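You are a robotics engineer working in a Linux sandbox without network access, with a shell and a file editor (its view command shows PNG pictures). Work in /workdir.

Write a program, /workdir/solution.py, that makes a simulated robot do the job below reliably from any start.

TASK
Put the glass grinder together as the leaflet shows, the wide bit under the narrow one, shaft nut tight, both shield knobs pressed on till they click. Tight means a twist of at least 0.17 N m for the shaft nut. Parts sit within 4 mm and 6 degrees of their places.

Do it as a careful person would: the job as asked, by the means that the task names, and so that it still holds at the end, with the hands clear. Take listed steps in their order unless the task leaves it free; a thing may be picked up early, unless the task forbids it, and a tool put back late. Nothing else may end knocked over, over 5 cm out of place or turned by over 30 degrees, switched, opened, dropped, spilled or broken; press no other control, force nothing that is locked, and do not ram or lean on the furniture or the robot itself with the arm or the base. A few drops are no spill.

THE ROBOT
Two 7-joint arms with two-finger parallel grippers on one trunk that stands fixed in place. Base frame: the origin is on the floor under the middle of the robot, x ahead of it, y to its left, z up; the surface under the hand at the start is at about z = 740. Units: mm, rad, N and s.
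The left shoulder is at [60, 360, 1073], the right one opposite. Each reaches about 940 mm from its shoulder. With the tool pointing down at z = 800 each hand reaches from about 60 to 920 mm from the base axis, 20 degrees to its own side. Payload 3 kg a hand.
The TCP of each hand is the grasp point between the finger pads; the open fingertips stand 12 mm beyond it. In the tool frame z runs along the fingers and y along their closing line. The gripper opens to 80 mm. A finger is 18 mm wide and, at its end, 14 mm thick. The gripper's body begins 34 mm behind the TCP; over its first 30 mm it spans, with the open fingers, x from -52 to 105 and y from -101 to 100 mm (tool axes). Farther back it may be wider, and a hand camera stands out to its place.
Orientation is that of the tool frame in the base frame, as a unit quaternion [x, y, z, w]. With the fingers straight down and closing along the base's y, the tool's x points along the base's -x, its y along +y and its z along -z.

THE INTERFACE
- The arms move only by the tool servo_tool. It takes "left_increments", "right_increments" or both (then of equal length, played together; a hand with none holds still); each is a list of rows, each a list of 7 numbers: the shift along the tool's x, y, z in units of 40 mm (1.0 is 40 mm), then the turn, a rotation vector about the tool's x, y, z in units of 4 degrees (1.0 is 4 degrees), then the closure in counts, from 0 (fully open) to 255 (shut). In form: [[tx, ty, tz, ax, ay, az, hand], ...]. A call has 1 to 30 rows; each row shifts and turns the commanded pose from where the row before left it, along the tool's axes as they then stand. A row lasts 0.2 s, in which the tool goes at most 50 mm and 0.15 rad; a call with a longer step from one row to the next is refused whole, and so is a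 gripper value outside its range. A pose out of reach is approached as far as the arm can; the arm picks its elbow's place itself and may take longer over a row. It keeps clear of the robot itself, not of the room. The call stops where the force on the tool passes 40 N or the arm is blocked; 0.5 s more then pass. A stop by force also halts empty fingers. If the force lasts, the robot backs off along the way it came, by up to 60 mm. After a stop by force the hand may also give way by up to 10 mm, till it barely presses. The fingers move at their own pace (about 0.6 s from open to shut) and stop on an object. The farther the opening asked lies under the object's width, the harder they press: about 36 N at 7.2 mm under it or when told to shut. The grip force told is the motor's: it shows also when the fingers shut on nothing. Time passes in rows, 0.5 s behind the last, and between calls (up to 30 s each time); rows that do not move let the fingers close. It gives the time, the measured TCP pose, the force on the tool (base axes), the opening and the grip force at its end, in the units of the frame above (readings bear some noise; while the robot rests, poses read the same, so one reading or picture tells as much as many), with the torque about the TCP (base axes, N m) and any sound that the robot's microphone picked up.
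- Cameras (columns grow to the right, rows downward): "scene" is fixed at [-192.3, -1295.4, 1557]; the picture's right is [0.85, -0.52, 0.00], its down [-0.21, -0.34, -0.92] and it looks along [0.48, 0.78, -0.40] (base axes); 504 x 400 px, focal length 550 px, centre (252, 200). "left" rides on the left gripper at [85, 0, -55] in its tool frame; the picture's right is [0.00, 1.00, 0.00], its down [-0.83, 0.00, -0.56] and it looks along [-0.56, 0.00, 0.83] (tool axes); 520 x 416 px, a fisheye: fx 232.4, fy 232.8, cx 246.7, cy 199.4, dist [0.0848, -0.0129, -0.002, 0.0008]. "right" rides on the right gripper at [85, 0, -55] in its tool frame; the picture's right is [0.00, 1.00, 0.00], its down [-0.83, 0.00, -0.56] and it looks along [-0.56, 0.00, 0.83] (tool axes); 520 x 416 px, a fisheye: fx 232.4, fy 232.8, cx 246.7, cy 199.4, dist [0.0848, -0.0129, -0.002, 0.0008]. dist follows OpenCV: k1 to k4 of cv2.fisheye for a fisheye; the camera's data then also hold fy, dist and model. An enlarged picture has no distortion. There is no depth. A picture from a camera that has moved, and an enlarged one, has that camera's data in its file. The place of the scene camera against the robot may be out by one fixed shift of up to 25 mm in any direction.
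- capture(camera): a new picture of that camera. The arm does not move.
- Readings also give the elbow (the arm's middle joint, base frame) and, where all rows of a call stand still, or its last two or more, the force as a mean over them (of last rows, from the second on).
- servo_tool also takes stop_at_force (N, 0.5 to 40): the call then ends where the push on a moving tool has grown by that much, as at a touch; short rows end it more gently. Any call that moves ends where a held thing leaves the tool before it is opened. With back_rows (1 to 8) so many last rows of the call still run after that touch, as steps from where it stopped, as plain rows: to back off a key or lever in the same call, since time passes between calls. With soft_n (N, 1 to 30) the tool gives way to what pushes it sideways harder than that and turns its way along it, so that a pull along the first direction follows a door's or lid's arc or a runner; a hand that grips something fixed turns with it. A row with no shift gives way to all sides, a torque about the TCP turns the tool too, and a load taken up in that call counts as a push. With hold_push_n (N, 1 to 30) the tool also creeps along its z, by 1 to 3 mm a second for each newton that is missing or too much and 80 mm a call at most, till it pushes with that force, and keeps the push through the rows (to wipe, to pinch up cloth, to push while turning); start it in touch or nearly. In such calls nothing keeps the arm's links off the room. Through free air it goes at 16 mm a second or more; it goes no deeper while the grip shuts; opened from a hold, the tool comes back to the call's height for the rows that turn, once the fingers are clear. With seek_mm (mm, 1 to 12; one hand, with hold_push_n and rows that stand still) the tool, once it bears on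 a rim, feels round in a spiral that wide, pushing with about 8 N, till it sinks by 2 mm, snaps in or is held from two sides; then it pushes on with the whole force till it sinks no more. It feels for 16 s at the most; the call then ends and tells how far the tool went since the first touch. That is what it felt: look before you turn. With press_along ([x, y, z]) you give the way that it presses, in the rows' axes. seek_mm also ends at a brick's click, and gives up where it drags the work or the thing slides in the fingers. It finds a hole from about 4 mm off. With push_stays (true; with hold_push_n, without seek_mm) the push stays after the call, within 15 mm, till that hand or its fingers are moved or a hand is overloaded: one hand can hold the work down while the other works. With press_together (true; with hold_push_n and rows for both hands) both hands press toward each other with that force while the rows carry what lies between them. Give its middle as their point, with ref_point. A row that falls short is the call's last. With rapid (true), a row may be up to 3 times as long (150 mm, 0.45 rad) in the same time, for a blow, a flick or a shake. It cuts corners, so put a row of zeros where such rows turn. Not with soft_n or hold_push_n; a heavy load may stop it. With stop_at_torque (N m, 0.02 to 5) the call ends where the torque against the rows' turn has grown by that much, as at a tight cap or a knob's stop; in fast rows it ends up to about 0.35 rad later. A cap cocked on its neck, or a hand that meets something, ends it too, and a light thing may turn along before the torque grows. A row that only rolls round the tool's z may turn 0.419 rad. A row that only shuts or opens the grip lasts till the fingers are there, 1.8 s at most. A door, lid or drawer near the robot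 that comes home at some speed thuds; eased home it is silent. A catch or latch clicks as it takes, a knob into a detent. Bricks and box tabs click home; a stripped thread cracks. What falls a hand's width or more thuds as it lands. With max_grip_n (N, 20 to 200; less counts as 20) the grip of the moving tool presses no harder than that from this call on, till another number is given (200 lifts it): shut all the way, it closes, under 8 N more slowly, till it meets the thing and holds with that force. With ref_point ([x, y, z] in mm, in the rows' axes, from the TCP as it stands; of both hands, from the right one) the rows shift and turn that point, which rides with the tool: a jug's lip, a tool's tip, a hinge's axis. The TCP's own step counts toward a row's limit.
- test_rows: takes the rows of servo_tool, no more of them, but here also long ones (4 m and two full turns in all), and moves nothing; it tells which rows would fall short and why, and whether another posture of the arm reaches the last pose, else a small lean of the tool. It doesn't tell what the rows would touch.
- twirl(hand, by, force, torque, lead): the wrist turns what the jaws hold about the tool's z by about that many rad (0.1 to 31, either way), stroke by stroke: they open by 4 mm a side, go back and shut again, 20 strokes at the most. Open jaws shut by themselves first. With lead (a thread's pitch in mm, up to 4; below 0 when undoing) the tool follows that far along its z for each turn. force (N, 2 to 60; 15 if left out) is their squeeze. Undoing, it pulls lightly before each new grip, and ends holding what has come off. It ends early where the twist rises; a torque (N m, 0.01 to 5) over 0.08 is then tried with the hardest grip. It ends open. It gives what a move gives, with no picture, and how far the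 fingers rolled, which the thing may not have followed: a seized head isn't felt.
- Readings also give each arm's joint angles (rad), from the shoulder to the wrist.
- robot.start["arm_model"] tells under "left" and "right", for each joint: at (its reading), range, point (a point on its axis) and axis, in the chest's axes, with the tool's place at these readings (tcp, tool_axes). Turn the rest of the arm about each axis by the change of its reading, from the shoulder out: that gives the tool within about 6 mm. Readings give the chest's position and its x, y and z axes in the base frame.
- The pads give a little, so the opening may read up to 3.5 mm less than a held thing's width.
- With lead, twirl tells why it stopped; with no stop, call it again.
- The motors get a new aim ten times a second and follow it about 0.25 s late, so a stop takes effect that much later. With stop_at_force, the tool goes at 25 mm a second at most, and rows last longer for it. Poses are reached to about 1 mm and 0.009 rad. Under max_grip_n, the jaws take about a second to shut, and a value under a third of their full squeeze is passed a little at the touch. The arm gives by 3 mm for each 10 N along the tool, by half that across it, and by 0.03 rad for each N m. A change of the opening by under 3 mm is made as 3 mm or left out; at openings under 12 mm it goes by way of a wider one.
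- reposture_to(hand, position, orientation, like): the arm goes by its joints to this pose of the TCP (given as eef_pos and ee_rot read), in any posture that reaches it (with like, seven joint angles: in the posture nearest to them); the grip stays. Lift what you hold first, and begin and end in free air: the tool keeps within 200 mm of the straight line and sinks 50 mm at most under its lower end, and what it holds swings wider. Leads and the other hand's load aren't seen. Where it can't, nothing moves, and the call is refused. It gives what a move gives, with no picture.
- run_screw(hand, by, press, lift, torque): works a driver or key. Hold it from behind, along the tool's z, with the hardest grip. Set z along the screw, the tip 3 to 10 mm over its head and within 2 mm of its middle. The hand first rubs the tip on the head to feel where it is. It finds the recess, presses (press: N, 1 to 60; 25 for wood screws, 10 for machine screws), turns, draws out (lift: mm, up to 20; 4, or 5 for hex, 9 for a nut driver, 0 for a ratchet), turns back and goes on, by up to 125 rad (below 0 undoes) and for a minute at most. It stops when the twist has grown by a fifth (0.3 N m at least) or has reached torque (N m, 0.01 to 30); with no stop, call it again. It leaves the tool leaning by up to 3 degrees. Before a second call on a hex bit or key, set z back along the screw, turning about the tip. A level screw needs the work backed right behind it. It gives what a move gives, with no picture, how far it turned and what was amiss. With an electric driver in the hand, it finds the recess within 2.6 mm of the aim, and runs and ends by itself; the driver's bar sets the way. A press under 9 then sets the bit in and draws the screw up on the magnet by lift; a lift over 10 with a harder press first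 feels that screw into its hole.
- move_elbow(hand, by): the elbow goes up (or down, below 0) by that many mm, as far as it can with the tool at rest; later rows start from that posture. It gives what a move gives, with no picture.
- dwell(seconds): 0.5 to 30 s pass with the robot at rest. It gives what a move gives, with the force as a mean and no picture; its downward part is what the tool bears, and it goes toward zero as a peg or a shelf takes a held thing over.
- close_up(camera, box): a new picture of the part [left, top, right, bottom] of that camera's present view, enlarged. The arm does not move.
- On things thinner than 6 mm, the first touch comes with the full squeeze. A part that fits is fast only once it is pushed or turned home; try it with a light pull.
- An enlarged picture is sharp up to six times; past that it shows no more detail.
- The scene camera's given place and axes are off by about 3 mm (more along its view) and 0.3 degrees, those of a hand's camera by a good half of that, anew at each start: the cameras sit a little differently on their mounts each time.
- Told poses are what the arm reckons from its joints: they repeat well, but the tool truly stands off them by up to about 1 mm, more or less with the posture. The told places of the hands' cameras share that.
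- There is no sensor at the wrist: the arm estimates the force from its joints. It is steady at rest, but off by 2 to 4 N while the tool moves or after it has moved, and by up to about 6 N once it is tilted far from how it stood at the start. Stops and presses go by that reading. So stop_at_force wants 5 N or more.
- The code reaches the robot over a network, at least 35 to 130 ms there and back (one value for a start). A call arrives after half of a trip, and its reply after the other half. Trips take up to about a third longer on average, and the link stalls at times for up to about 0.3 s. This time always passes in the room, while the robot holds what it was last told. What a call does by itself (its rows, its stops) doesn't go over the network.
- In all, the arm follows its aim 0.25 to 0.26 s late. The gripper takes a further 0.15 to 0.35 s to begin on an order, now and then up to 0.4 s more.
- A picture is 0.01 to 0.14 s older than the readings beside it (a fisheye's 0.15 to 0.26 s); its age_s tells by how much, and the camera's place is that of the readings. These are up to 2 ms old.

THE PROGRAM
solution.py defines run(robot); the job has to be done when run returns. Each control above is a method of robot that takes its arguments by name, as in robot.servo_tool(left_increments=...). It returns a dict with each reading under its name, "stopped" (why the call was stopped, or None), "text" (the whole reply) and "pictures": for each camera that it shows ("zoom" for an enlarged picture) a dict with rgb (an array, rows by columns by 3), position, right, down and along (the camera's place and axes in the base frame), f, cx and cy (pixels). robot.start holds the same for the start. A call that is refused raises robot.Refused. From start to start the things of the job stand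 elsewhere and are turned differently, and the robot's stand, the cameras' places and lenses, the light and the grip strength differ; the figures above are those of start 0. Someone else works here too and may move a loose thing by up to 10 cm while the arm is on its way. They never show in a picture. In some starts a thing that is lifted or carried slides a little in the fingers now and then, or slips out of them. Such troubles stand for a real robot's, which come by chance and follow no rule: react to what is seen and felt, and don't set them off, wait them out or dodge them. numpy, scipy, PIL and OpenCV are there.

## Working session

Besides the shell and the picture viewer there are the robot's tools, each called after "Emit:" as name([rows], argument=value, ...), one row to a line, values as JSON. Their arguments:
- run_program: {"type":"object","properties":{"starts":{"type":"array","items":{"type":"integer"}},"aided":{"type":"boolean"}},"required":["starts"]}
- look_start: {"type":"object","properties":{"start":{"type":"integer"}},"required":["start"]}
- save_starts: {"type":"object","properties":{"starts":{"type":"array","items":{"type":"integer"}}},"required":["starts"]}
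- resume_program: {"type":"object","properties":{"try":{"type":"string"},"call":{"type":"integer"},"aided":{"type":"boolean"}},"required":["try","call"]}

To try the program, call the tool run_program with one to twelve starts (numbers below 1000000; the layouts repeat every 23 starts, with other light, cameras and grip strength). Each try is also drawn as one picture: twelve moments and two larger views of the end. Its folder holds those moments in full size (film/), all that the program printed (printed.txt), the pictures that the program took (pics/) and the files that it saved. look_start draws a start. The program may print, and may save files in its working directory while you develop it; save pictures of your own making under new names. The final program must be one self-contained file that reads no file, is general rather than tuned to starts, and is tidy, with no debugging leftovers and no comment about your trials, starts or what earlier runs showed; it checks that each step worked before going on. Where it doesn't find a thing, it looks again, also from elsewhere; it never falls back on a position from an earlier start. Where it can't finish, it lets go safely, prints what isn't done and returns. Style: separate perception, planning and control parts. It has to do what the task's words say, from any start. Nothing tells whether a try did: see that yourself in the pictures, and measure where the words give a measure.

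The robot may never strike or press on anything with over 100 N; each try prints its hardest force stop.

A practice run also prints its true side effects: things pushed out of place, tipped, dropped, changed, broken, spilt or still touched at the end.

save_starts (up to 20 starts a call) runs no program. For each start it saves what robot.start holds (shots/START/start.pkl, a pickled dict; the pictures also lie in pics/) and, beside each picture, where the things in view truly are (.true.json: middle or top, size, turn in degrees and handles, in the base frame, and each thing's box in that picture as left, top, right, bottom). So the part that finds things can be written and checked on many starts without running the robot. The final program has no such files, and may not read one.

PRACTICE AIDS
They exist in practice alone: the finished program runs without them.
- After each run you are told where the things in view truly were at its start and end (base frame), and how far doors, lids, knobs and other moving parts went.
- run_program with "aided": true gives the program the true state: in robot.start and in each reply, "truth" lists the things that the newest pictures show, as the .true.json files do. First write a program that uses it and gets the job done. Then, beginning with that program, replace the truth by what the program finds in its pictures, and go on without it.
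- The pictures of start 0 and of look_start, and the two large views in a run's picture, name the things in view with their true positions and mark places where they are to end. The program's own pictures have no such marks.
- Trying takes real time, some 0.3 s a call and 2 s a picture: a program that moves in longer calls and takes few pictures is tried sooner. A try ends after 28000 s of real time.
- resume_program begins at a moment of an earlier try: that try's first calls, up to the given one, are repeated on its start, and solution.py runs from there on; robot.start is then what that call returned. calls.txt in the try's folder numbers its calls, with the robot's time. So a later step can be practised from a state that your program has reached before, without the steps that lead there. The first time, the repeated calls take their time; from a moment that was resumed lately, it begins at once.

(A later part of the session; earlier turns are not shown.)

```bash
cd /workdir; cat src/job.py
```

```text
from handle import *

# ======================================================================
# CONTROL: the job, step by step
# ======================================================================

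TRIES = 14
LIGHT_PUSH = 15.0
TWIST = 0.25
PITCH = 1.25
ROUGHLY, CLOSELY = belief((1, 1, 0.5), (0.05, 0.05, 0.06)), belief((0.5, 0.5, 0.4), (0.04, 0.04, 0.04))


class Job(Handler):
    """Puts the grinder together. placed holds the parts that are in or on their seats, secured the steps felt to hold."""

    def __init__(self, robot):
        super().__init__(robot)
        self.steps, self.placed, self.secured = leaflet_steps(), {}, set()
        self.slid, self.reserved, self.vetted, self.sought, self.doubted = [], [], set(), set(), set()
        self.is_housing_sure, self.misfits = True, 0

    @property
    def housing(self):
        return self.scene.of_kind(HOUSING)[0]

    @property
    def assembly(self):
        return [self.housing, *self.placed.values()]

    def seat_of(self, step):
        """Where a step's part belongs, going by the housing and by the parts that take it."""
        home = self.housing.pose
        mates = [(mate, place) for mate, place in step.mates if mate in self.placed]
        if not mates:
            return home @ step.seat
        planned = np.array([(*place, step.seat[2, 3] + step.entry) for _, place in mates])
        actual = np.array([carry(inverse(home) @ self.placed[mate].pose @ inverse(mate.seat), point)
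                           for (mate, _), point in zip(mates, planned)])
        swing = heading(actual[-1] - actual[0]) - heading(planned[-1] - planned[0])
        return home @ shift(*actual.mean(0)[:2]) @ turn(Z, swing) @ shift(*-planned.mean(0)[:2]) @ step.seat

    def above(self, step, height):
        return moved(self.seat_of(step), Z * height)

    def offset(self, step, pose):
        """How far a pose of a step's part is beside its seat, and above it."""
        way = carry(pose, step.kind.shape.centre) - carry(self.seat_of(step), step.kind.shape.centre)
        return length(way[:2]), way[2]

    def misfit(self, message):
        """A mishap that casts doubt on where the housing stands."""
        self.is_housing_sure = False
        self.misfits += 1
        return Mishap(message)

    def refit_mates(self, step, views):
        """Measures how the parts that take a step's part stand within the play of their own seats."""
        for mate in {mate for mate, _ in step.mates if mate in self.placed}:
            thing, lean = self.placed[mate], 1.0 if mate.kind is POST else 0.05
            trust = belief((0.4, 0.4, 0.1), (lean, lean, 0.3), pivot=-thing.kind.shape.centre)
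            pose, score = refit(thing.kind, thing.pose, views, self.scene.bodies(thing), trust)
            thing.pose = pose if score > DOUBTFUL else thing.pose

    def route_for(self, step, thing, bodies=None):
        """The route of a thing to a step's seat, or to a free spot if there is no step."""
        bodies = bodies or self.obstacles(thing)
        spot = find_free_spot(self.arms, Space(bodies + self.reserved))
        return plan_route(self.arms, thing, step, step and self.above(step, step.short), Space(bodies), spot, self.shunned)

    def slidable(self):
        """The groups of things that can be slid aside: the assembly, and each holder with what stands on it."""
        groups = [self.assembly]
        for holder in self.scene.of_kind(BOARD) + self.scene.of_kind(RACK):
            groups.append([holder] + [thing for thing in self.scene.things if holder.carries(thing)])
        return groups

    def loose(self, kind):
        return [thing for thing in self.scene.of_kind(kind) if thing not in self.placed.values()]

    def held(self):
        return next((arm.load for arm in self.arms if arm.load), None)

    def advance(self, thing, route):
        """Does the next leg of a route."""
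        if route.drag:
            self.drag(thing, route.pick, route.drag)
        elif route.pick.arm.load is None:
            self.fetch(thing, route.pick)
        elif route.rest:
            self.vetted.add(self.set_down(route.pick.arm, route.rest))
        else:
            self.hand_over(route.give, route.take)

    def set_aside(self, thing):
        """Moves a small thing, held or not, to a free place."""
        while thing in self.scene.things and (route := self.route_for(None, thing)):
            self.advance(thing, route)
        self.empty_hands()
        if thing in self.scene.things:
            raise Mishap(f"no hand can move the {thing.kind.name}")

    def make_room(self, thing):
        """Slides a large neighbour away from a thing that no hand can get at."""
        stuck = [kind for kind, home in self.slid if length(home - self.scene.of_kind(kind)[0].centre) < 5]
        plan = plan_room(self.arms, thing, [group for group in self.slidable() if stuck.count(group[0].kind) < 2], self.scene)
        if plan is None:
            self.forget(thing, may_stand=True)
            raise Mishap(f"no hand can get at the {thing.kind.name}")
        group, way, in_the_way = plan
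        self.reserved += displaced(group, 0) + displaced(group, way)
        for other in in_the_way:
            self.set_aside(other)
        self.slid.append((group[0].kind, group[0].centre))
        self.slide(group, way)

    def bring_out(self, thing):
        """Gets a hemmed-in thing within the hands' reach."""
        if not self.held() and self.route_for(None, thing) is None:
            self.make_room(thing)
        if thing.kind.can_be_set_down:
            self.set_aside(thing)
        self.empty_hands()

    def slide_back(self):
        """Undoes the last slide that made room."""
        kind, home = self.slid[-1]
        for group in self.slidable() * 2:
            if group[0].kind is kind and length(home - group[0].centre) > 8:
                self.slide(group, (home - group[0].centre) * (1, 1, 0))
        self.slid.pop()
        self.reserved = self.reserved if self.slid else []

    def first_stranded(self):
        """The first small part that no hand could bring to its seat when its turn comes, or None."""
        seats = {}
        for step in self.steps:
            for thing in [thing for thing in self.loose(step.kind) if thing not in seats and step not in self.placed][:1]:
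                if thing.kind.can_be_set_down and thing not in self.vetted:
                    bodies = [(other.kind.shape, seats.get(other, other.pose)) for other in self.scene.things if other is not thing]
                    if self.route_for(step, thing, self.scene.fixtures + bodies) is None:
                        return thing
                    self.vetted.add(thing)
                seats[thing] = self.seat_of(step)
        return None

    def seek(self, kind):
        """Looks for a missing thing, unless that has just been in vain."""
        if kind not in self.sought:
            self.sought.add(kind)
            self.look_for(kind)
            self.sought.remove(kind)

    def clear_the_way(self):
        """Finds what is missing, and brings out what the growing assembly would shut in."""
        for kind in LOOSE_KINDS:
            if len(self.scene.of_kind(kind)) < LOOSE_KINDS.count(kind):
                self.seek(kind)
        while thing := self.held() or self.first_stranded():
            self.bring_out(thing)
        while self.slid:
            self.slide_back()
        return True

    def take_up(self, step):
        """Gets a step's part into a hand that can seat it; returns the stance in which it can."""
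        for _ in range(12):
            things = [self.held()] if self.held() else self.loose(step.kind) or [self.look_for(step.kind)]
            routes = [(route, thing) for thing in things if thing.kind is step.kind and (route := self.route_for(step, thing))]
            route, thing = min(routes, key=lambda pair: pair[0].cost, default=(None, things[0]))
            if route is None:
                self.bring_out(thing)
            elif route.place and route.pick.arm.load:
                return route.place
            else:
                self.advance(thing, route)
        raise Mishap(f"the {step.name} does not come to lie as needed")

    def line_up(self, stance, step):
        """Brings a hand's load right over its seat, going by sight."""
        arm, shape, space = stance.arm, step.kind.shape, Space(self.obstacles())

        def load_and_seat():
            return np.vstack([carry(pose, shape.corners) for pose in (self.above(step, step.entry - 10), arm.load.pose)])

        arm.hold = inverse(stance.tool) @ self.above(step, step.short)
        height = next(height for height in itertools.count(step.entry + 30, 10)
                      if space.room(shape, self.above(step, height), 10) >= 10)
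        self.go(arm, withdrawn(arm, arm.bearing(self.seat_of(step)), Z * height))
        wide = arm.views(carry(self.housing.pose, HOUSING.shape.corners))
        score = refit_group(self.scene, self.assembly, wide, levelled(self.housing.pose, TABLE), ROUGHLY)
        if score < UNLIKELY and step not in self.doubted:
            self.doubted.add(step)
            raise self.misfit("the housing is not where it was")
        self.require_hold(arm)
        if step.kind.is_slim and (views := self.side_views(arm, load_and_seat())):
            self.require_hold(arm, align(self.scene, self.assembly, views))
        arm.slide(withdrawn(arm, arm.bearing(self.seat_of(step)), Z * height))
        if arm.feel(arm.bearing(self.above(step, step.entry + 5)), TOUCH, 5.0):
            raise self.misfit(f"the {step.name} met something on its way down")
        close = arm.views(load_and_seat())
        self.require_hold(arm, close)
        refit_group(self.scene, self.assembly, wide + close, levelled(self.housing.pose, TABLE), CLOSELY)
        self.refit_mates(step, wide + close)
        arm.aim(arm.bearing(self.above(step, step.entry + 2.5)))

    def insert(self, arm, step, short):
        """Lets the load down till it is short mm above its seat; where it catches, feels for the way and pushes."""
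        if step.push > LIGHT_PUSH:
            arm.set_opening(0)
        clicks, near = self.link.clicks, 5 if step.clicks else 3
        left = self.lower(arm, self.above(step, short))
        for _ in range(5):
            if left < near:
                break
            arm.press(step.push, [arm.pose] * 2, seek_mm=3)
            before, left = left, self.offset(step, arm.load.pose)[1] - short
            if before - left < 1.5:
                break
        if left < near and (self.link.clicks == clicks if step.clicks else left > 1.2):
            arm.press(step.push, [arm.pose] * 10)
        if step.clicks and self.link.clicks > clicks:
            self.secured.add(step)

    def finds_thread(self, arm, step):
        """Feels whether the load is on its thread, or else meets that on the way down."""
        start, over = arm.pose, arm.bearing(self.above(step, step.entry + 2.5))
        if start[2, 3] < over[2, 3] - 3 and arm.feel(over, TOUCH, 1.5):
            arm.slide(start)
            return True
        if self.lower(arm, self.above(step, 2)) > step.entry - 1:
            arm.press(step.push, [arm.pose] * 2, seek_mm=3)
        return self.offset(step, arm.load.pose)[1] > 3

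    def screw_down(self, arm, step):
        """Starts the load on its thread and turns it till it is tight; if it runs past the thread, it is upside down."""
        thing = arm.load
        if not self.finds_thread(arm, step):
            arm.hold = arm.hold @ thing.kind.about_centre(OVER)
            raise Mishap(f"the {step.name} finds no thread this way up")
        arm.load = None
        self.placed[step] = thing
        for _ in range(5):
            stopped = arm.act("twirl", hand=arm.name, by=31, force=15, torque=TWIST, lead=PITCH)["stopped"]
            if "rose to the torque" in str(stopped):
                self.secured.add(step)
                break
        thing.pose = self.seat_of(step)

    def drive(self, arm, step, short):
        """Puts the load, which is lined up, into its seat and lets it go."""
        thing = arm.load
        if step.screwed:
            self.screw_down(arm, step)
        else:
            self.insert(arm, step, short)
            if self.offset(step, thing.pose)[1] > step.entry - max(2.5, step.entry / 5):
                raise self.misfit(f"the {step.name} does not go into its seat")
        self.placed[step] = thing
        self.let_go(arm)
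        self.inspect(step, arm.views(carry(thing.pose, thing.kind.shape.corners)))

    def drive_on(self, step):
        """Takes a new hold of a part that stands proud of its seat, and drives it on."""
        thing = self.placed[step]
        stance = plan_regrip(self.arms, step, self.seat_of(step), Space(self.obstacles(thing)))
        if stance is None:
            raise Mishap(f"no hand can get at the {step.name}")
        height = self.offset(step, thing.pose)[1]
        thing.pose = self.above(step, height)
        stance.tool = moved(stance.tool, Z * height)
        hold = inverse(stance.tool) @ thing.pose
        self.take_hold(thing, stance)
        stance.arm.hold = hold
        del self.placed[step]
        self.drive(stance.arm, step, 0.0)

    def is_at_seat(self, step, thing, views, least):
        """Do pictures show a step's part at its seat? If so they set its pose, and whether it counts as placed."""
        align(self.scene, [part for part in self.assembly if part is not thing], views)
        seat, blockers = self.seat_of(step), self.scene.bodies(thing)
        pose, score = find_seated(step, seat, views, blockers)
        if score < least:
            return False
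        self.placed[step], thing.pose = thing, rolled_right(step.kind, pose, views, blockers)
        (beside, height), slant = self.offset(step, pose), step.kind.gap(thing.pose, seat)[1]
        is_cocked = height >= 2.5 and math.radians(slant - step.kind.wobble) * step.kind.shape.radius > 3
        if beside > 3.2 or slant > 12 or is_cocked:
            del self.placed[step]
        elif height < 2.5:
            thing.pose = moved(pose, -Z * height) if step.kind.wobble > 1 else seat
        return True

    def seat_views(self, step, count, views, *left_out):
        """Pictures of a seat and of the way into it, from so many other sides than some earlier ones."""
        centre = carry(self.above(step, step.entry / 3), step.kind.shape.centre)
        eyes = [view.eye for view in views] + edge_on(self.seat_of(step), centre) * step.kind.is_slim
        return self.look_at(centre, 12 + step.entry / 2 + step.kind.shape.radius, count, *left_out, earlier=eyes)

    def inspect(self, step, views):
        """Measures how a placed part sits in its seat; it is lost if it is not there at all."""
        thing = self.placed[step]
        for count in (1, 2):
            with contextlib.suppress(Mishap):
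                views = views[-2:] + self.seat_views(step, count, views, thing)
            if self.is_at_seat(step, thing, views, LIKELY if count == 1 else DOUBTFUL):
                return
        self.forget(thing, may_stand=True)
        raise Mishap(f"the {step.name} is not in its seat")

    def look_in_seat(self, step):
        """Looks whether a part that went missing over its seat has come to rest in it."""
        thing = Thing(step.kind, self.seat_of(step))
        is_near = length((self.lost[step.kind] - thing.centre)[:2]) < 15
        if is_near and self.is_at_seat(step, thing, self.seat_views(step, 2, []), LIKELY):
            self.recall(thing)

    def is_done(self, step):
        return (step in self.placed and self.offset(step, self.placed[step].pose)[1] < 1
                and (step in self.secured or not (step.screwed or step.clicks)))

    def forget(self, thing, may_stand=False):
        super().forget(thing, may_stand)
        self.placed = {step: part for step, part in self.placed.items() if part in self.scene.things}
        self.secured &= set(self.placed)

    def recover(self):
        """Draws the hands up from whatever they have met."""
        for arm in self.arms:
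            if arm.pose[2, 3] < 1020:
                with contextlib.suppress(Mishap):
                    arm.servo(straight(arm.pose, withdrawn(arm, arm.pose, Z * 40), 5.0), stop_at_force=30)

    def attempt(self, step):
        """Works on a step; tells whether it is done."""
        if not self.is_housing_sure:
            self.is_housing_sure = True
            self.measure_housing(self.assembly)
        if self.misfits >= 2 and self.held() and self.held().kind.can_be_set_down:
            self.misfits = 0
            self.set_aside(self.held())
        if step.kind in self.lost and step not in self.placed:
            self.look_in_seat(step)
        for kind in list(self.lost):
            self.seek(kind)
        if self.is_done(step):
            while self.slid:
                self.slide_back()
            return True
        if step in self.placed:
            self.drive_on(step)
        else:
            stance = self.take_up(step)
            self.line_up(stance, step)
            self.drive(stance.arm, step, step.short)
        return False

    def persist(self, name, work):
        """Does some work till it tells that it is done, over again after mishaps; tells whether it got done."""
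        self.shunned, self.sought, self.misfits = [], set(), 0
        for _ in range(TRIES):
            try:
                if work():
                    return True
            except Exception as mishap:
                print(f"{name}: {mishap}")
                self.recover()
        return False

    def do(self, step):
        return self.persist(step.name, lambda: self.attempt(step)) or self.is_done(step)

    def put_down(self, arm):
        """Leaves a hand's load on a free part of the table."""
        thing, spot = arm.load, find_free_spot(self.arms, Space(self.obstacles()))
        tool = moved(arm.pose, spot - thing.centre)
        corners = np.vstack([carry(tool @ arm.hold, thing.kind.shape.corners), carry(tool, hand_shape(80).corners)])
        tool = moved(tool, Z * (TABLE - corners[:, 2].min()))
        self.go(arm, moved(tool, Z * 40))
        arm.feel(moved(tool, -Z * 3), TOUCH, 3.0)
        self.let_go(arm)
        self.forget(thing, may_stand=True)

    def empty_hands(self):
        for arm in self.arms:
            if arm.load:
                self.put_down(arm)

    def leave(self):
        """Empties the hands and draws them clear."""
        self.empty_hands()
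        for arm in self.arms:
            self.park(arm)
        return True

    def assemble(self):
        """Does the steps in their order as far as it can; returns those that are not done."""
        if self.persist("survey", self.survey):
            self.persist("clearing the way", self.clear_the_way)
            for step in self.steps:
                if not self.do(step) and step not in self.placed:
                    break
        self.persist("leaving", self.leave)
        return [step for step in self.steps if not self.is_done(step)]


def run(robot):
    undone = Job(robot).assemble()
    print("Not done: " + ", ".join(step.name for step in undone) if undone else "The grinder is put together.")
```

```bash
cd /workdir; cat src/plan.py
```

```text
from space import *

# ======================================================================
# PLANNING: grasps, and routes from where a part lies to its seat
# ======================================================================

PAD = np.array([(x, 0, z) for x in np.arange(-8.5, 9) for z in np.arange(-5.5, 12)])
PAD_WEIGHTS = np.clip((9 - np.maximum(abs(PAD[:, 0]), abs(PAD[:, 2] - 3))) / 2.5, 0, 1)
LEAST_ROOM = 1.2
HOVER = 4.0


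@dataclass(eq=False)
class Grasp:
    """A pose of the hand in a part's frame."""
    kind: Kind
    pose: np.ndarray
    pinch: Pinch
    cost: float = 0.0
    is_by_tips: bool = False

    @property
    def width(self):
        return self.pinch.width

    @property
    def opening(self):
        return min(max(round(self.width + self.pinch.bulge) + 9, 13), 80)

    def fits(self):
        """Does the hand, shut and open, touch the part with its pads alone?"""
        return all(clearance(hand_shape(opening), self.pose, self.kind.shape, SAME, 2.0) >= LEAST_ROOM
                   for opening in (round(self.width) + 4, self.opening))


@dataclass
class Stance:
    """An arm that holds a part somewhere, and how wide its fingers part there."""
    arm: object
    grasp: Grasp
    tool: np.ndarray
    cost: float
    opening: int

    @property
    def part(self):
        return self.tool @ inverse(self.grasp.pose)


@dataclass
class Route:
    """A pick, and what follows it: the part is placed, set down to rest, given to the other hand or dragged."""
    cost: float
    pick: Stance
    place: Stance = None
    rest: Stance = None
    give: Stance = None
    take: Stance = None
    drag: Stance = None


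def way_out(tool):
    """The way along which open fingers come to a standing part and leave it: as steep as their pads allow."""
    closing = tool[:3, 1]
    return unit(Z - closing * closing[2]) if abs(closing[2]) < 0.7 else -tool[:3, 2]


def leant_outward(guard, rack, lean):
    """The pose of a guard that is swung in its slot till it leans away from the rack's middle by so many degrees."""
    up, (along, across, _) = way_out(guard.pose), rack.pose[:3, :3].T
    pivot = guard.centre + up * (TABLE + 20 - guard.centre[2])
    swing = math.degrees(up @ across) - math.copysign(lean, (pivot - rack.centre) @ across)
    return shift(*pivot) @ turn(along, swing) @ shift(*-pivot) @ guard.pose


def pinch_grasps(kind, pinch):
    """The grasps on one pair of faces, priced by how much of the pads bears and how far off centre."""
    half, is_round = np.maximum(pinch.half, 0.5), pinch.half[0] == 0
    reaches, most_ticks = half + (5.5 if is_round else 4, 6), 6 if kind.can_be_set_down else 8
    ticks = [np.linspace(-reach, reach, 2 * min(math.ceil(reach / 1.5), most_ticks) + 1) for reach in reaches]
    places = np.array([(u, 0, v) for u, v in itertools.product(*ticks)])
    centre = carry(inverse(pinch.pose), kind.shape.centre)
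    rows = []
    for angle in range(0, 360, 15):
        tool = turn(Y, angle) @ shift(0, 0, -3)
        touch = (places[:, None] + carry(tool, PAD))[..., ::2]
        weights = np.clip(half + 0.5 - abs(touch), 0, 1).prod(2) * PAD_WEIGHTS
        bearing = weights.sum(1)
        middles = (touch * weights[..., None]).sum(1) / (bearing[:, None] + 1e-9)
        rows += [(moved(tool, place), *row) for place, *row in zip(places, bearing, middles - centre[::2])]
    most = max(bearing for _, bearing, _ in rows)
    for tool, bearing, lever in rows:
        if bearing > 0.3 * most:
            aside = abs(tool[0, 3] + 3 * tool[0, 2]) / 8 if is_round else 0
            cost = pinch.cost + 3 * (1 - bearing / most) ** 2 + (lever[0] / 55) ** 2 + abs(lever[1]) / 150 + aside
            yield Grasp(kind, pinch.pose @ tool, pinch, cost)
            yield Grasp(kind, pinch.pose @ tool @ ROUND_ABOUT, pinch, cost)


def tip_grasps(kind, pinch):
    """The grasps on a flat plate's edges: the fingertips are level with its top, and feel their way on from there."""
    for along, lean in itertools.product(np.linspace(-0.8, 0.8, 7) * pinch.half[1], range(-45, 46, 15)):
        tool = turn(Y, 90 + lean)
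        tip = max(carry(tool, [(9 * side, 0, 12) for side in SIDES]), key=lambda corner: corner[0])
        tool = pinch.pose @ moved(tool, (-pinch.half[0], 0, along) - tip * (1, 1, lean != 0))
        for roll in (SAME, ROUND_ABOUT):
            yield Grasp(kind, tool @ roll, pinch, 2.5 + abs(lean) / 30 + (along / 55) ** 2, True)


@functools.lru_cache(None)
def grasps_of(kind, lies_flat=False):
    """All grasps of a part that differ by more than its symmetries, the cheapest first."""
    found = {}
    for pinch in kind.pinches:
        for grasp in itertools.chain(pinch_grasps(kind, pinch), tip_grasps(kind, pinch) if lies_flat and pinch.is_thin else ()):
            twins = np.round((kind.symmetries @ grasp.pose)[:, :3].reshape(-1, 12) * 10 + 0.013).astype(int)
            found.setdefault(tuple(twins[np.lexsort(twins.T)[0]]), grasp)
    return sorted(found.values(), key=lambda grasp: grasp.cost)


class Station:
    """The ways in which an arm can hold a part that stands in one of some poses, worked out as needed.

    poses_for(pinch) gives those poses, and by how many degrees each is askew to how the part truly lies.
    """

    def __init__(self, arm, space, poses_for, grasps, among=True, least=LEAST_ROOM, shunned=(), part=None):
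        self.arm, self.space, self.grasps, self.least, self.part = arm, space, grasps, least, part
        self.poses_for, self.costs, self.known = functools.lru_cache(None)(poses_for), {}, {}
        self.bounds, among = np.full(len(grasps), np.inf), np.broadcast_to(among, len(grasps))
        for pinch in {grasp.pinch for grasp in grasps}:
            numbers = np.flatnonzero(among & [grasp.pinch is pinch for grasp in grasps])
            poses, skews = self.poses_for(pinch)
            for batch in np.array_split(numbers, len(numbers) * len(poses) // 30000 + 1) if len(numbers) * len(poses) else ():
                tools = poses[None] @ np.array([grasps[k].pose for k in batch])[:, None]
                costs = self._price(tools, hand_shape(grasps[batch[0]].opening), shunned) + (skews / 14) ** 2
                self.bounds[batch] = costs.min(1)
                self.costs.update((k, row.astype(np.float32)) for k, row in zip(batch, costs) if row.min() < np.inf)

    def _price(self, tools, hand, shunned):
        lowest = (tools[..., 2, :3] @ hand.corners.T).min(-1) + tools[..., 2, 3]
        costs = np.where(lowest > TABLE + self.least, reach_cost(self.arm, tools), np.inf)
        near = np.isfinite(costs)
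        if near.sum() > 200:
            costs[near] += np.where(self.space.is_under(hand, tools[near]), 0, np.inf)
        for tool in shunned:
            alike = (tools[..., :3, :3] * tool[:3, :3]).sum((2, 3)) > 2.85
            costs += 2.0 * (alike & (np.linalg.norm(tools[..., :3, 3] - tool[:3, 3], axis=2) < 15))
        return costs

    def best(self, k):
        """The cheapest stance for the k-th grasp, or None."""
        if k not in self.known:
            self.known[k] = self._work_out(k) if self.grasps[k].fits else None
        return self.known[k]

    def _work_out(self, k):
        grasp, (poses, skews), best = self.grasps[k], self.poses_for(self.grasps[k].pinch), None
        near = np.argsort(self.costs[k])[:min(16, np.isfinite(self.costs[k]).sum())]
        openings = np.minimum(grasp.opening + np.round(0.45 * skews).astype(int), 80)
        stances = [Stance(self.arm, grasp, poses[s] @ grasp.pose, self.costs[k][s], openings[s]) for s in near]
        if len(stances) < 5:
            stances = [each for each in stances if self.space.room(hand_shape(each.opening), each.tool, 2.0) >= self.least]
        if not stances:
            return None
        postures, spare = self.arm.kinematics.solve([stance.tool for stance in stances])
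        costs = [stance.cost for stance in stances] + joint_cost(spare) + 0.1 * abs(postures[:, 6] - self.arm.joints[6])
        for s in np.argsort(costs):
            if costs[s] < (best.cost - 0.1 if best else np.inf) and self.space.link_room(self.arm, postures[s]) > 5:
                stances[s].cost = float(costs[s] + self._squeeze(stances[s]))
                best = stances[s] if stances[s].cost < (best.cost if best else np.inf) else best
        return best

    def _squeeze(self, stance):
        """A price for how narrowly the hand gets to a stance and shuts there; infinite if it does not."""
        grasp, tool, hand, least = stance.grasp, stance.tool, hand_shape(stance.opening), self.least
        room = self.space.room(hand, tool, 7.0, least)
        if room < least or self.part and clearance(hand, tool, *self.part, 3.0) < 2.0:
            return np.inf
        above = 14.0
        for rise in (50, 30, 12):
            above = above if above < least else self.space.room(hand, withdrawn(self.arm, tool, way_out(tool) * rise), above, least)
        if above < least or self.space.room(hand_shape(round(grasp.width) - 3 * grasp.kind.is_soft), tool, 1.0) < least - 1.2:
            return np.inf
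        return (1 - room / 7) ** 2 + 2 * (1 - above / 14) ** 2


def exactly(poses):
    """For a station: the same poses whatever the pinch, and none of them askew."""
    return lambda pinch: (poses, np.zeros(len(poses)))


def roughly(thing):
    """For a station: the poses into which the closing fingers can swing or tip a thing."""
    def poses_for(pinch):
        angles = (0, -8, 8, -16, 16, -26, 26)
        pairs = itertools.product(angles[:1] if pinch.is_thin else angles, angles)
        pairs = [pair for pair in pairs if length(pair) < (28 if thing.kind.can_be_set_down else 17)]
        true = thing.pose @ thing.kind.symmetries
        poses = true[:, None] @ np.array([pinch.about(turn(X, a) @ turn(Z, b)) for a, b in pairs])
        tips = abs((poses - true[:, None])[..., 2, :3] @ pinch.pose[:3, 1])
        return poses[tips < 0.3], np.tile([length(pair) for pair in pairs], (len(true), 1))[tips < 0.3]
    return poses_for


def broadside(kind, pose, way, least):
    """For a station: the poses of a thing in which a pinch closes along a way, by at least some cosine."""
    def poses_for(pinch):
        poses = pose @ kind.symmetries
        return exactly(poses[abs((poses @ pinch.pose)[:, :3, 1] @ unit(way)) >= least])(pinch)
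    return poses_for


def dropping(kind, lie, spot):
    """For a station: the poses at a spot out of which a thing, let go, settles between the fingers in a given way."""
    def poses_for(pinch):
        poses, skews = [], []
        for twin in kind.symmetries[::len(kind.symmetries) // len(kind.twins) // 2 if kind.is_round else 1]:
            level = carry(lie @ twin, kind.shape.corners) @ np.array([np.cross(Z, (lie @ twin @ pinch.pose)[:3, 1]), Z]).T
            steady = math.degrees(math.atan2(*np.ptp(level, axis=0))) / 2
            for tilt, yaw in itertools.product((0, -steady / 2, steady / 2, -steady, steady), range(0, 360, 20)):
                poses.append(kind.resting(turn(Z, yaw) @ lie @ twin @ pinch.about(turn(Y, tilt)), *spot))
                skews.append(16 * abs(tilt) / (steady + 1e-9))
        return np.array(poses), np.array(skews)
    return poses_for


class Held:
    """Stands in for a station where the part is in a hand already."""

    def __init__(self, arm):
        self.arm, self.bounds = arm, np.zeros(1)
        self.grasps = [Grasp(arm.load.kind, inverse(arm.hold), arm.grasp.pinch)]
        self.grasps[0].fits = True

    def best(self, k):
        return Stance(self.arm, self.grasps[k], self.arm.pose, 0.0, self.grasps[k].opening)


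def best_carry(start, end, limit=np.inf):
    """The cheapest grasp that serves at two stations: its cost and both stances, or None."""
    own = np.array([grasp.cost for grasp in start.grasps])
    bounds, best, found = own + start.bounds + end.bounds, None, 0
    for k in np.argsort(bounds):
        if bounds[k] >= limit or found == 25:
            break
        place = end.best(k)
        pick = place and own[k] + place.cost + start.bounds[k] < limit and start.best(k)
        if pick:
            found += 1
            if own[k] + pick.cost + place.cost < limit:
                limit = own[k] + pick.cost + place.cost
                best = (limit, pick, place)
    return best


def best_pick(station, limit=np.inf):
    """The cheapest stance at a station, or None."""
    found = best_carry(station, station, 2 * limit)
    return found and found[1]


def spread_out(station):
    """A station's cheapest stances, one for each turn and neighbourhood of the grasp."""
    chosen, costs = {}, [grasp.cost for grasp in station.grasps] + station.bounds
    for k in np.argsort(costs)[:np.isfinite(costs).sum()]:
        pose = station.grasps[k].pose
        key = (*np.round(pose[:3, :3].ravel(), 2), *np.round((pose[:3, 3] + 3 * pose[:3, 2]) / 11))
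        if len(chosen) < 250 and key not in chosen and station.best(k):
            chosen[key] = station.best(k)
    return list(chosen.values())


def find_meeting(giver, taker, giving, taking, space):
    """Where two hands can both hold a part, given their grasps: the cost and the part's pose, or None."""
    wrists = [carry(grasp.pose, (0, 0, -200)) for grasp in (giving, taking)]
    middle = (giving.pose[:3, 3] + taking.pose[:3, 3]) / 2
    across = unit(wrists[0] - wrists[1]) * giver.side
    ahead = unit(np.cross(across, np.cross(middle - sum(wrists) / 2, across)))
    own = inverse(frame(np.stack([np.cross(across, ahead), across, ahead], 1), middle))
    parts = np.array([shift(x, 0, z) @ turn(Z, yaw) @ turn(Y, 180 - pitch) @ own for (x, z), yaw, pitch
                      in itertools.product(((500, 980), (600, 1060)), (0, -25, 25), (-15, 10, 35, 60))])
    costs, postures = np.zeros(len(parts)), []
    for arm, grasp in ((giver, giving), (taker, taking)):
        joints, spare = arm.kinematics.solve(parts @ grasp.pose)
        costs += joint_cost(spare - 0.1) + 0.2 * reach_cost(arm, parts @ grasp.pose)
        postures.append(joints)
    for k in np.argsort(costs)[:np.isfinite(costs).sum()]:
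        hands = [(hand_shape(grasp.opening), parts[k] @ grasp.pose) for grasp in (giving, taking)]
        other = Space(arm_bodies(giver, hands[0][1], postures[0][k], giving.opening))
        if (all(space.room(*body, 30) >= 30 for body in (*hands, (giving.kind.shape, parts[k])))
                and other.link_room(taker, postures[1][k]) > 25):
            return costs[k], parts[k]
    return None


def hands_are_apart(giving, taking):
    """Can one hand come to a part, and the other leave it, along their fingers?"""
    return all(clearance(hand_shape(giving.opening), giving.pose @ shift(0, 0, -a),
                         hand_shape(taking.opening), taking.pose @ shift(0, 0, -b), 9.0) > 8.0
               for a, b in ((0, 0), (0, 25), (25, 0), (0, 60), (60, 0)))


def best_handover(start, end, space):
    """The cheapest route on which one hand picks a part and the other takes it from there, or None."""
    picks = spread_out(start)
    places = picks and spread_out(end)
    if not places:
        return None
    twins = start.grasps[0].kind.symmetries
    giving = np.array([stance.grasp.pose for stance in picks])[:, None, None]
    taking = (twins[None] @ np.array([stance.grasp.pose for stance in places])[:, None])[None]
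    own = [np.array([stance.grasp.cost + stance.cost for stance in stances]) for stances in (picks, places)]
    apart = [np.linalg.norm((giving @ (0, 0, depth, 1) - taking @ (0, 0, depth, 1)), axis=-1) for depth in (3, -50, -200)]
    costs = own[0][:, None, None] + own[1][:, None] + 2 * np.maximum(0, 1 - apart[2] / 330)
    costs = np.where((apart[0] > 27) & (apart[1] > 75) & (apart[2] > 250), costs, np.inf)
    for flat_index in np.argsort(costs, axis=None)[:min(6000, np.isfinite(costs).sum())]:
        i, j, s = np.unravel_index(flat_index, costs.shape)
        first, second = picks[i].grasp, replace(places[j].grasp, pose=taking[0, j, s])
        meeting = hands_are_apart(first, second) and find_meeting(start.arm, end.arm, first, second, space)
        if meeting:
            give, take = (Stance(arm, grasp, meeting[1] @ grasp.pose, 0.0, grasp.opening)
                          for arm, grasp in ((start.arm, first), (end.arm, second)))
            return Route(costs[i, j, s] + meeting[0] + 2.0, picks[i], give=give, take=take)
    return None


def find_free_spot(arms, space):
    """A bare place on the table that both hands reach."""
    spots = np.array([(x, y, TABLE + 8) for x in range(380, 720, 15) for y in range(-220, 221, 15)], float)
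    space = space.above_table()
    room = np.min([space.distance(spots + Z * rise, 160.0) - rise / 3 for rise in (0, 60, 120)], axis=0)
    far = np.max([np.linalg.norm(spots[:, :2] - arm.kinematics.shoulder[:2], axis=1) for arm in arms], axis=0)
    return spots[np.argmax(np.minimum(room, 110) - np.maximum(far - 700, 0) - far / 20)] - Z * 8


def seat_station(arm, space, step, seat, grasps, among=True, least=LEAST_ROOM):
    if step.screwed:
        among = among & np.array([abs(grasp.pose[2, 2]) > 0.995 and length(grasp.pose[:2, 3]) < 2 for grasp in grasps])
    return Station(arm, space, exactly(seat @ step.kind.symmetries), grasps, among, least)


def plan_regrip(arms, step, seat, space):
    """The stance in which a hand can hold a part all the way down to its seat, or None."""
    for least, arm in itertools.product((LEAST_ROOM, 0.0), arms):
        stance = best_pick(seat_station(arm, space, step, seat, grasps_of(step.kind), least=least))
        if stance:
            return stance
    return None


def touches_of(thing):
    """Poses in which the parted fingertips hover over a flat thing, priced by how far off its middle."""
    lie = thing.kind.lie_of(thing.pose)
    low, high = np.sort(carry(lie, np.array(thing.kind.shape.boxes[0])), axis=0)
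    pinch, touches = Pinch(SAME, 16, (0, 0)), []
    places = itertools.product(*np.linspace(low + 12, high - 12, 5).T[:2], [high[2] + HOVER])
    for place, yaw, lean in itertools.product(places, range(0, 360, 15), (0, -20, -35, -46)):
        tool = tool_pose(place, yaw, lean) @ shift(9, 0, -12)
        tips = carry(tool, [(-9, 24 * side, 12) for side in SIDES])[:, :2]
        if (tips > low[:2]).all() and (tips < high[:2]).all():
            touches.append(Grasp(thing.kind, inverse(lie) @ tool, pinch, length((place - (low + high) / 2)[:2]) / 60))
    return touches


def best_drag(arms, thing, space, goal):
    """The cheapest route on which a hand's fingertips draw a flat thing toward a goal, or None."""
    home, shape, touches = unit((goal - thing.centre) * (1, 1, 0)), thing.kind.shape, touches_of(thing)
    space = space.above_table()
    least, ends = min(8.0, space.room(shape, thing.pose, 8.0) - 1), []
    for swing in range(-80, 81, 10):
        poses = (moved(thing.pose, carry(turn(Z, swing), home) * far) for far in range(10, 151, 10))
        ends += list(itertools.takewhile(lambda pose: space.room(shape, pose, 8.0) >= least, poses))[2:]
    starts = [Station(arm, space, exactly(thing.pose[None]), touches) for arm in arms]
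    for end in sorted(ends, key=lambda pose: length(carry(pose, shape.centre) - goal))[:60:4]:
        found = [found for start in starts if (found := best_carry(
            start, Station(start.arm, space, exactly(end[None]), touches, start.bounds < np.inf)))]
        for cost, first, last in sorted(found, key=lambda found: found[0]):
            if space.lets_pass(hand_shape(first.opening), straight(first.tool, last.tool, 15.0), LEAST_ROOM):
                return Route(cost + 20, first, drag=last)
    return None


def best_rest(start, thing, space, spot, limit):
    """The cheapest route that sets a thing down at a spot, more upright than it was or else nearer; or None."""
    kind, best = thing.kind, None
    tilt = min(angle_between((thing.pose @ twin)[:3, 2], Z) for twin in kind.twins)
    most = tilt - 20 if length((thing.centre - spot)[:2]) < 60 else tilt + 20 if kind.can_be_set_down else np.inf
    for lie in kind.lies if kind.can_be_set_down else kind.lies[1:2]:
        its_tilt = min(angle_between((lie @ twin)[:3, 2], Z) for twin in kind.twins)
        detour = 2.0 + its_tilt / 15
        if (its_tilt < most or start.arm.load) and detour + start.bounds.min() < limit:
            end = Station(start.arm, space, dropping(kind, lie, spot), start.grasps, start.bounds < np.inf)
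            found = best_carry(start, end, limit - detour)
            if found:
                limit = found[0] + detour
                best = Route(limit, found[1], rest=found[2])
    return best


def best_route(arms, starts, thing, step, seat, space, spot):
    """The cheapest route from some stations to a thing's seat or toward it, or None; without a step, to the spot."""
    kind, best = thing.kind, Route(np.inf, None)
    is_held = starts[0].arm.load is thing
    for start in starts if step else ():
        end = seat_station(start.arm, space, step, seat, start.grasps, start.bounds < np.inf, -0.5 if is_held else LEAST_ROOM)
        found = best_carry(start, end, best.cost)
        best = Route(found[0], found[1], place=found[2]) if found else best
    best.cost *= 1 + kind.is_soft
    for start in starts if best.cost >= (np.inf if is_held else 6.0) else ():
        if kind.can_be_set_down:
            best = best_rest(start, thing, space, spot, best.cost) or best
        elif step and (is_held or not kind.bears or thing.pose[2, 2] < 0):
            route = best_handover(start, seat_station(arms[start.arm is arms[0]], space, step, seat, grasps_of(kind)), space)
            best = route if route and route.cost < best.cost else best
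    for start in starts if not best.pick and kind in (FENCE, POST, NARROW_GUARD) else ():
        best = best_rest(start, thing, space, spot, best.cost) or best
    return best if best.pick else None


def standing(arms, thing, space, shunned=()):
    """Each arm's station for a thing just as it stands."""
    return [Station(arm, space, exactly(thing.pose @ thing.kind.symmetries), grasps_of(thing.kind, thing.is_flat_guard), shunned=shunned)
            for arm in arms]


def askew(arm, thing, space, among=True, shunned=()):
    """The station for a thing that the fingers may swing or tip a little as they shut."""
    return Station(arm, space, roughly(thing), grasps_of(thing.kind, thing.is_flat_guard), among, shunned=shunned, part=thing.body)


def plan_route(arms, thing, step, seat, space, spot, shunned):
    """How to bring a thing, held or not, to its seat or nearer to it; None if no hand can do that."""
    held = [Held(arm) for arm in arms if arm.load is thing]
    route = best_route(arms, held or standing(arms, thing, space, shunned), thing, step, seat, space, spot)
    if held or route and route.pick.cost < 4:
        return route
    if thing.kind.bears:
        shoulder = min((arm.kinematics.shoulder for arm in arms), key=lambda shoulder: length(shoulder - thing.centre))
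        return route or best_drag(arms, thing, space, shoulder)
    starts = [askew(arm, thing, space, shunned=shunned) for arm in arms]
    route = best_route(arms, starts, thing, step, seat, space, spot) or route
    if not route and thing.kind is NARROW_GUARD and thing.is_flat_guard:
        return best_drag(arms, thing, space, spot)
    return route


def displaced(things, way):
    return [(thing.kind.shape, moved(thing.pose, way)) for thing in things]


def plan_slide(arms, group, way, bodies, shunned=()):
    """By which of its things, and in what stance, a hand can take a group and slide it some way; or None."""
    for handle in (thing for thing in group if thing.kind in HANDLES[group[0].kind]):
        if handle.kind.wobble > 1 and abs(unit(way) @ handle.pose[:3, 1]) < 0.97:
            continue
        rest, least = [thing for thing in group if thing is not handle], 0.85 * (group[0].kind is HOUSING)
        stations = ([Station(arm, Space(bodies + displaced(rest, offset)), broadside(handle.kind, moved(handle.pose, offset), way, least),
                             grasps_of(handle.kind), shunned=shunned) for offset in (0 * way, way)] for arm in arms)
        found = [found for pair in stations if (found := best_carry(*pair))]
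        for _, stance, _ in sorted(found, key=lambda found: found[0]):
            if Space(bodies).lets_pass(hand_shape(stance.opening), straight(stance.tool, moved(stance.tool, way), 15.0), 3.0):
                return handle, stance
    return None


def free_slides(group, direction, small, firm, can_be_picked):
    """The ways in one direction by which a group can be slid, each with the small things that it would run into."""
    least, in_the_way = min(firm.room(*member.body, 6.0) for member in group) - 1, set()
    for far in range(15, 226, 15):
        there = Space(displaced(group, direction * far))
        in_the_way |= {other for other in small if other not in group and there.room(*other.body, 3.0) < 3}
        if min(firm.room(*body, 6.0) for body in there.bodies) < least or not all(map(can_be_picked, in_the_way)):
            break
        if far >= 30:
            yield direction * far, list(in_the_way)


def plan_room(arms, thing, groups, scene):
    """The least slide of a neighbouring group after which a hand can pick a thing, or None.

    It returns the group, the way, and the small things that have to be taken out of that way first.
    """
    small, options = [other for other in scene.things if other.kind.can_be_set_down and other is not thing], []
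    unhindered = [askew(arm, thing, Space(scene.fixtures)) for arm in arms]
    likely = [station.bounds + [grasp.cost for grasp in station.grasps] < 6 for station in unhindered]

    @functools.cache
    def can_be_picked(other):
        return any(best_pick(askew(arm, other, Space(scene.fixtures + scene.bodies(other)))) for arm in arms)

    def helps(group, way, in_the_way):
        space = Space(scene.fixtures + scene.bodies(thing, *group, *in_the_way) + displaced(group, way - 12 * unit(way)))
        return any(best_pick(askew(arm, thing, space, among), 7.5) for arm, among in zip(arms, likely))

    for group in groups:
        if clearance(*thing.body, *group[0].body, 150.0) < 150 and helps(group, -1000 * Z, small):
            firm = Space(scene.fixtures + scene.bodies(*small, *group)).above_table()
            for direction in carry(turn(Z, heading(group[0].pose[:3, 0]) - 9), ring(20)):
                slides = list(free_slides(group, direction, small, firm, can_be_picked))
                options += [(group, *slide) for slide in slides] if slides and helps(group, *slides[-1]) else []
    for group, way, in_the_way in sorted(options, key=lambda option: length(option[1]) + 80 * len(option[2])):
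        if helps(group, way, in_the_way) and plan_slide(arms, group, way, scene.fixtures + scene.bodies(*group, *in_the_way)):
            return group, way, in_the_way
    return None
```

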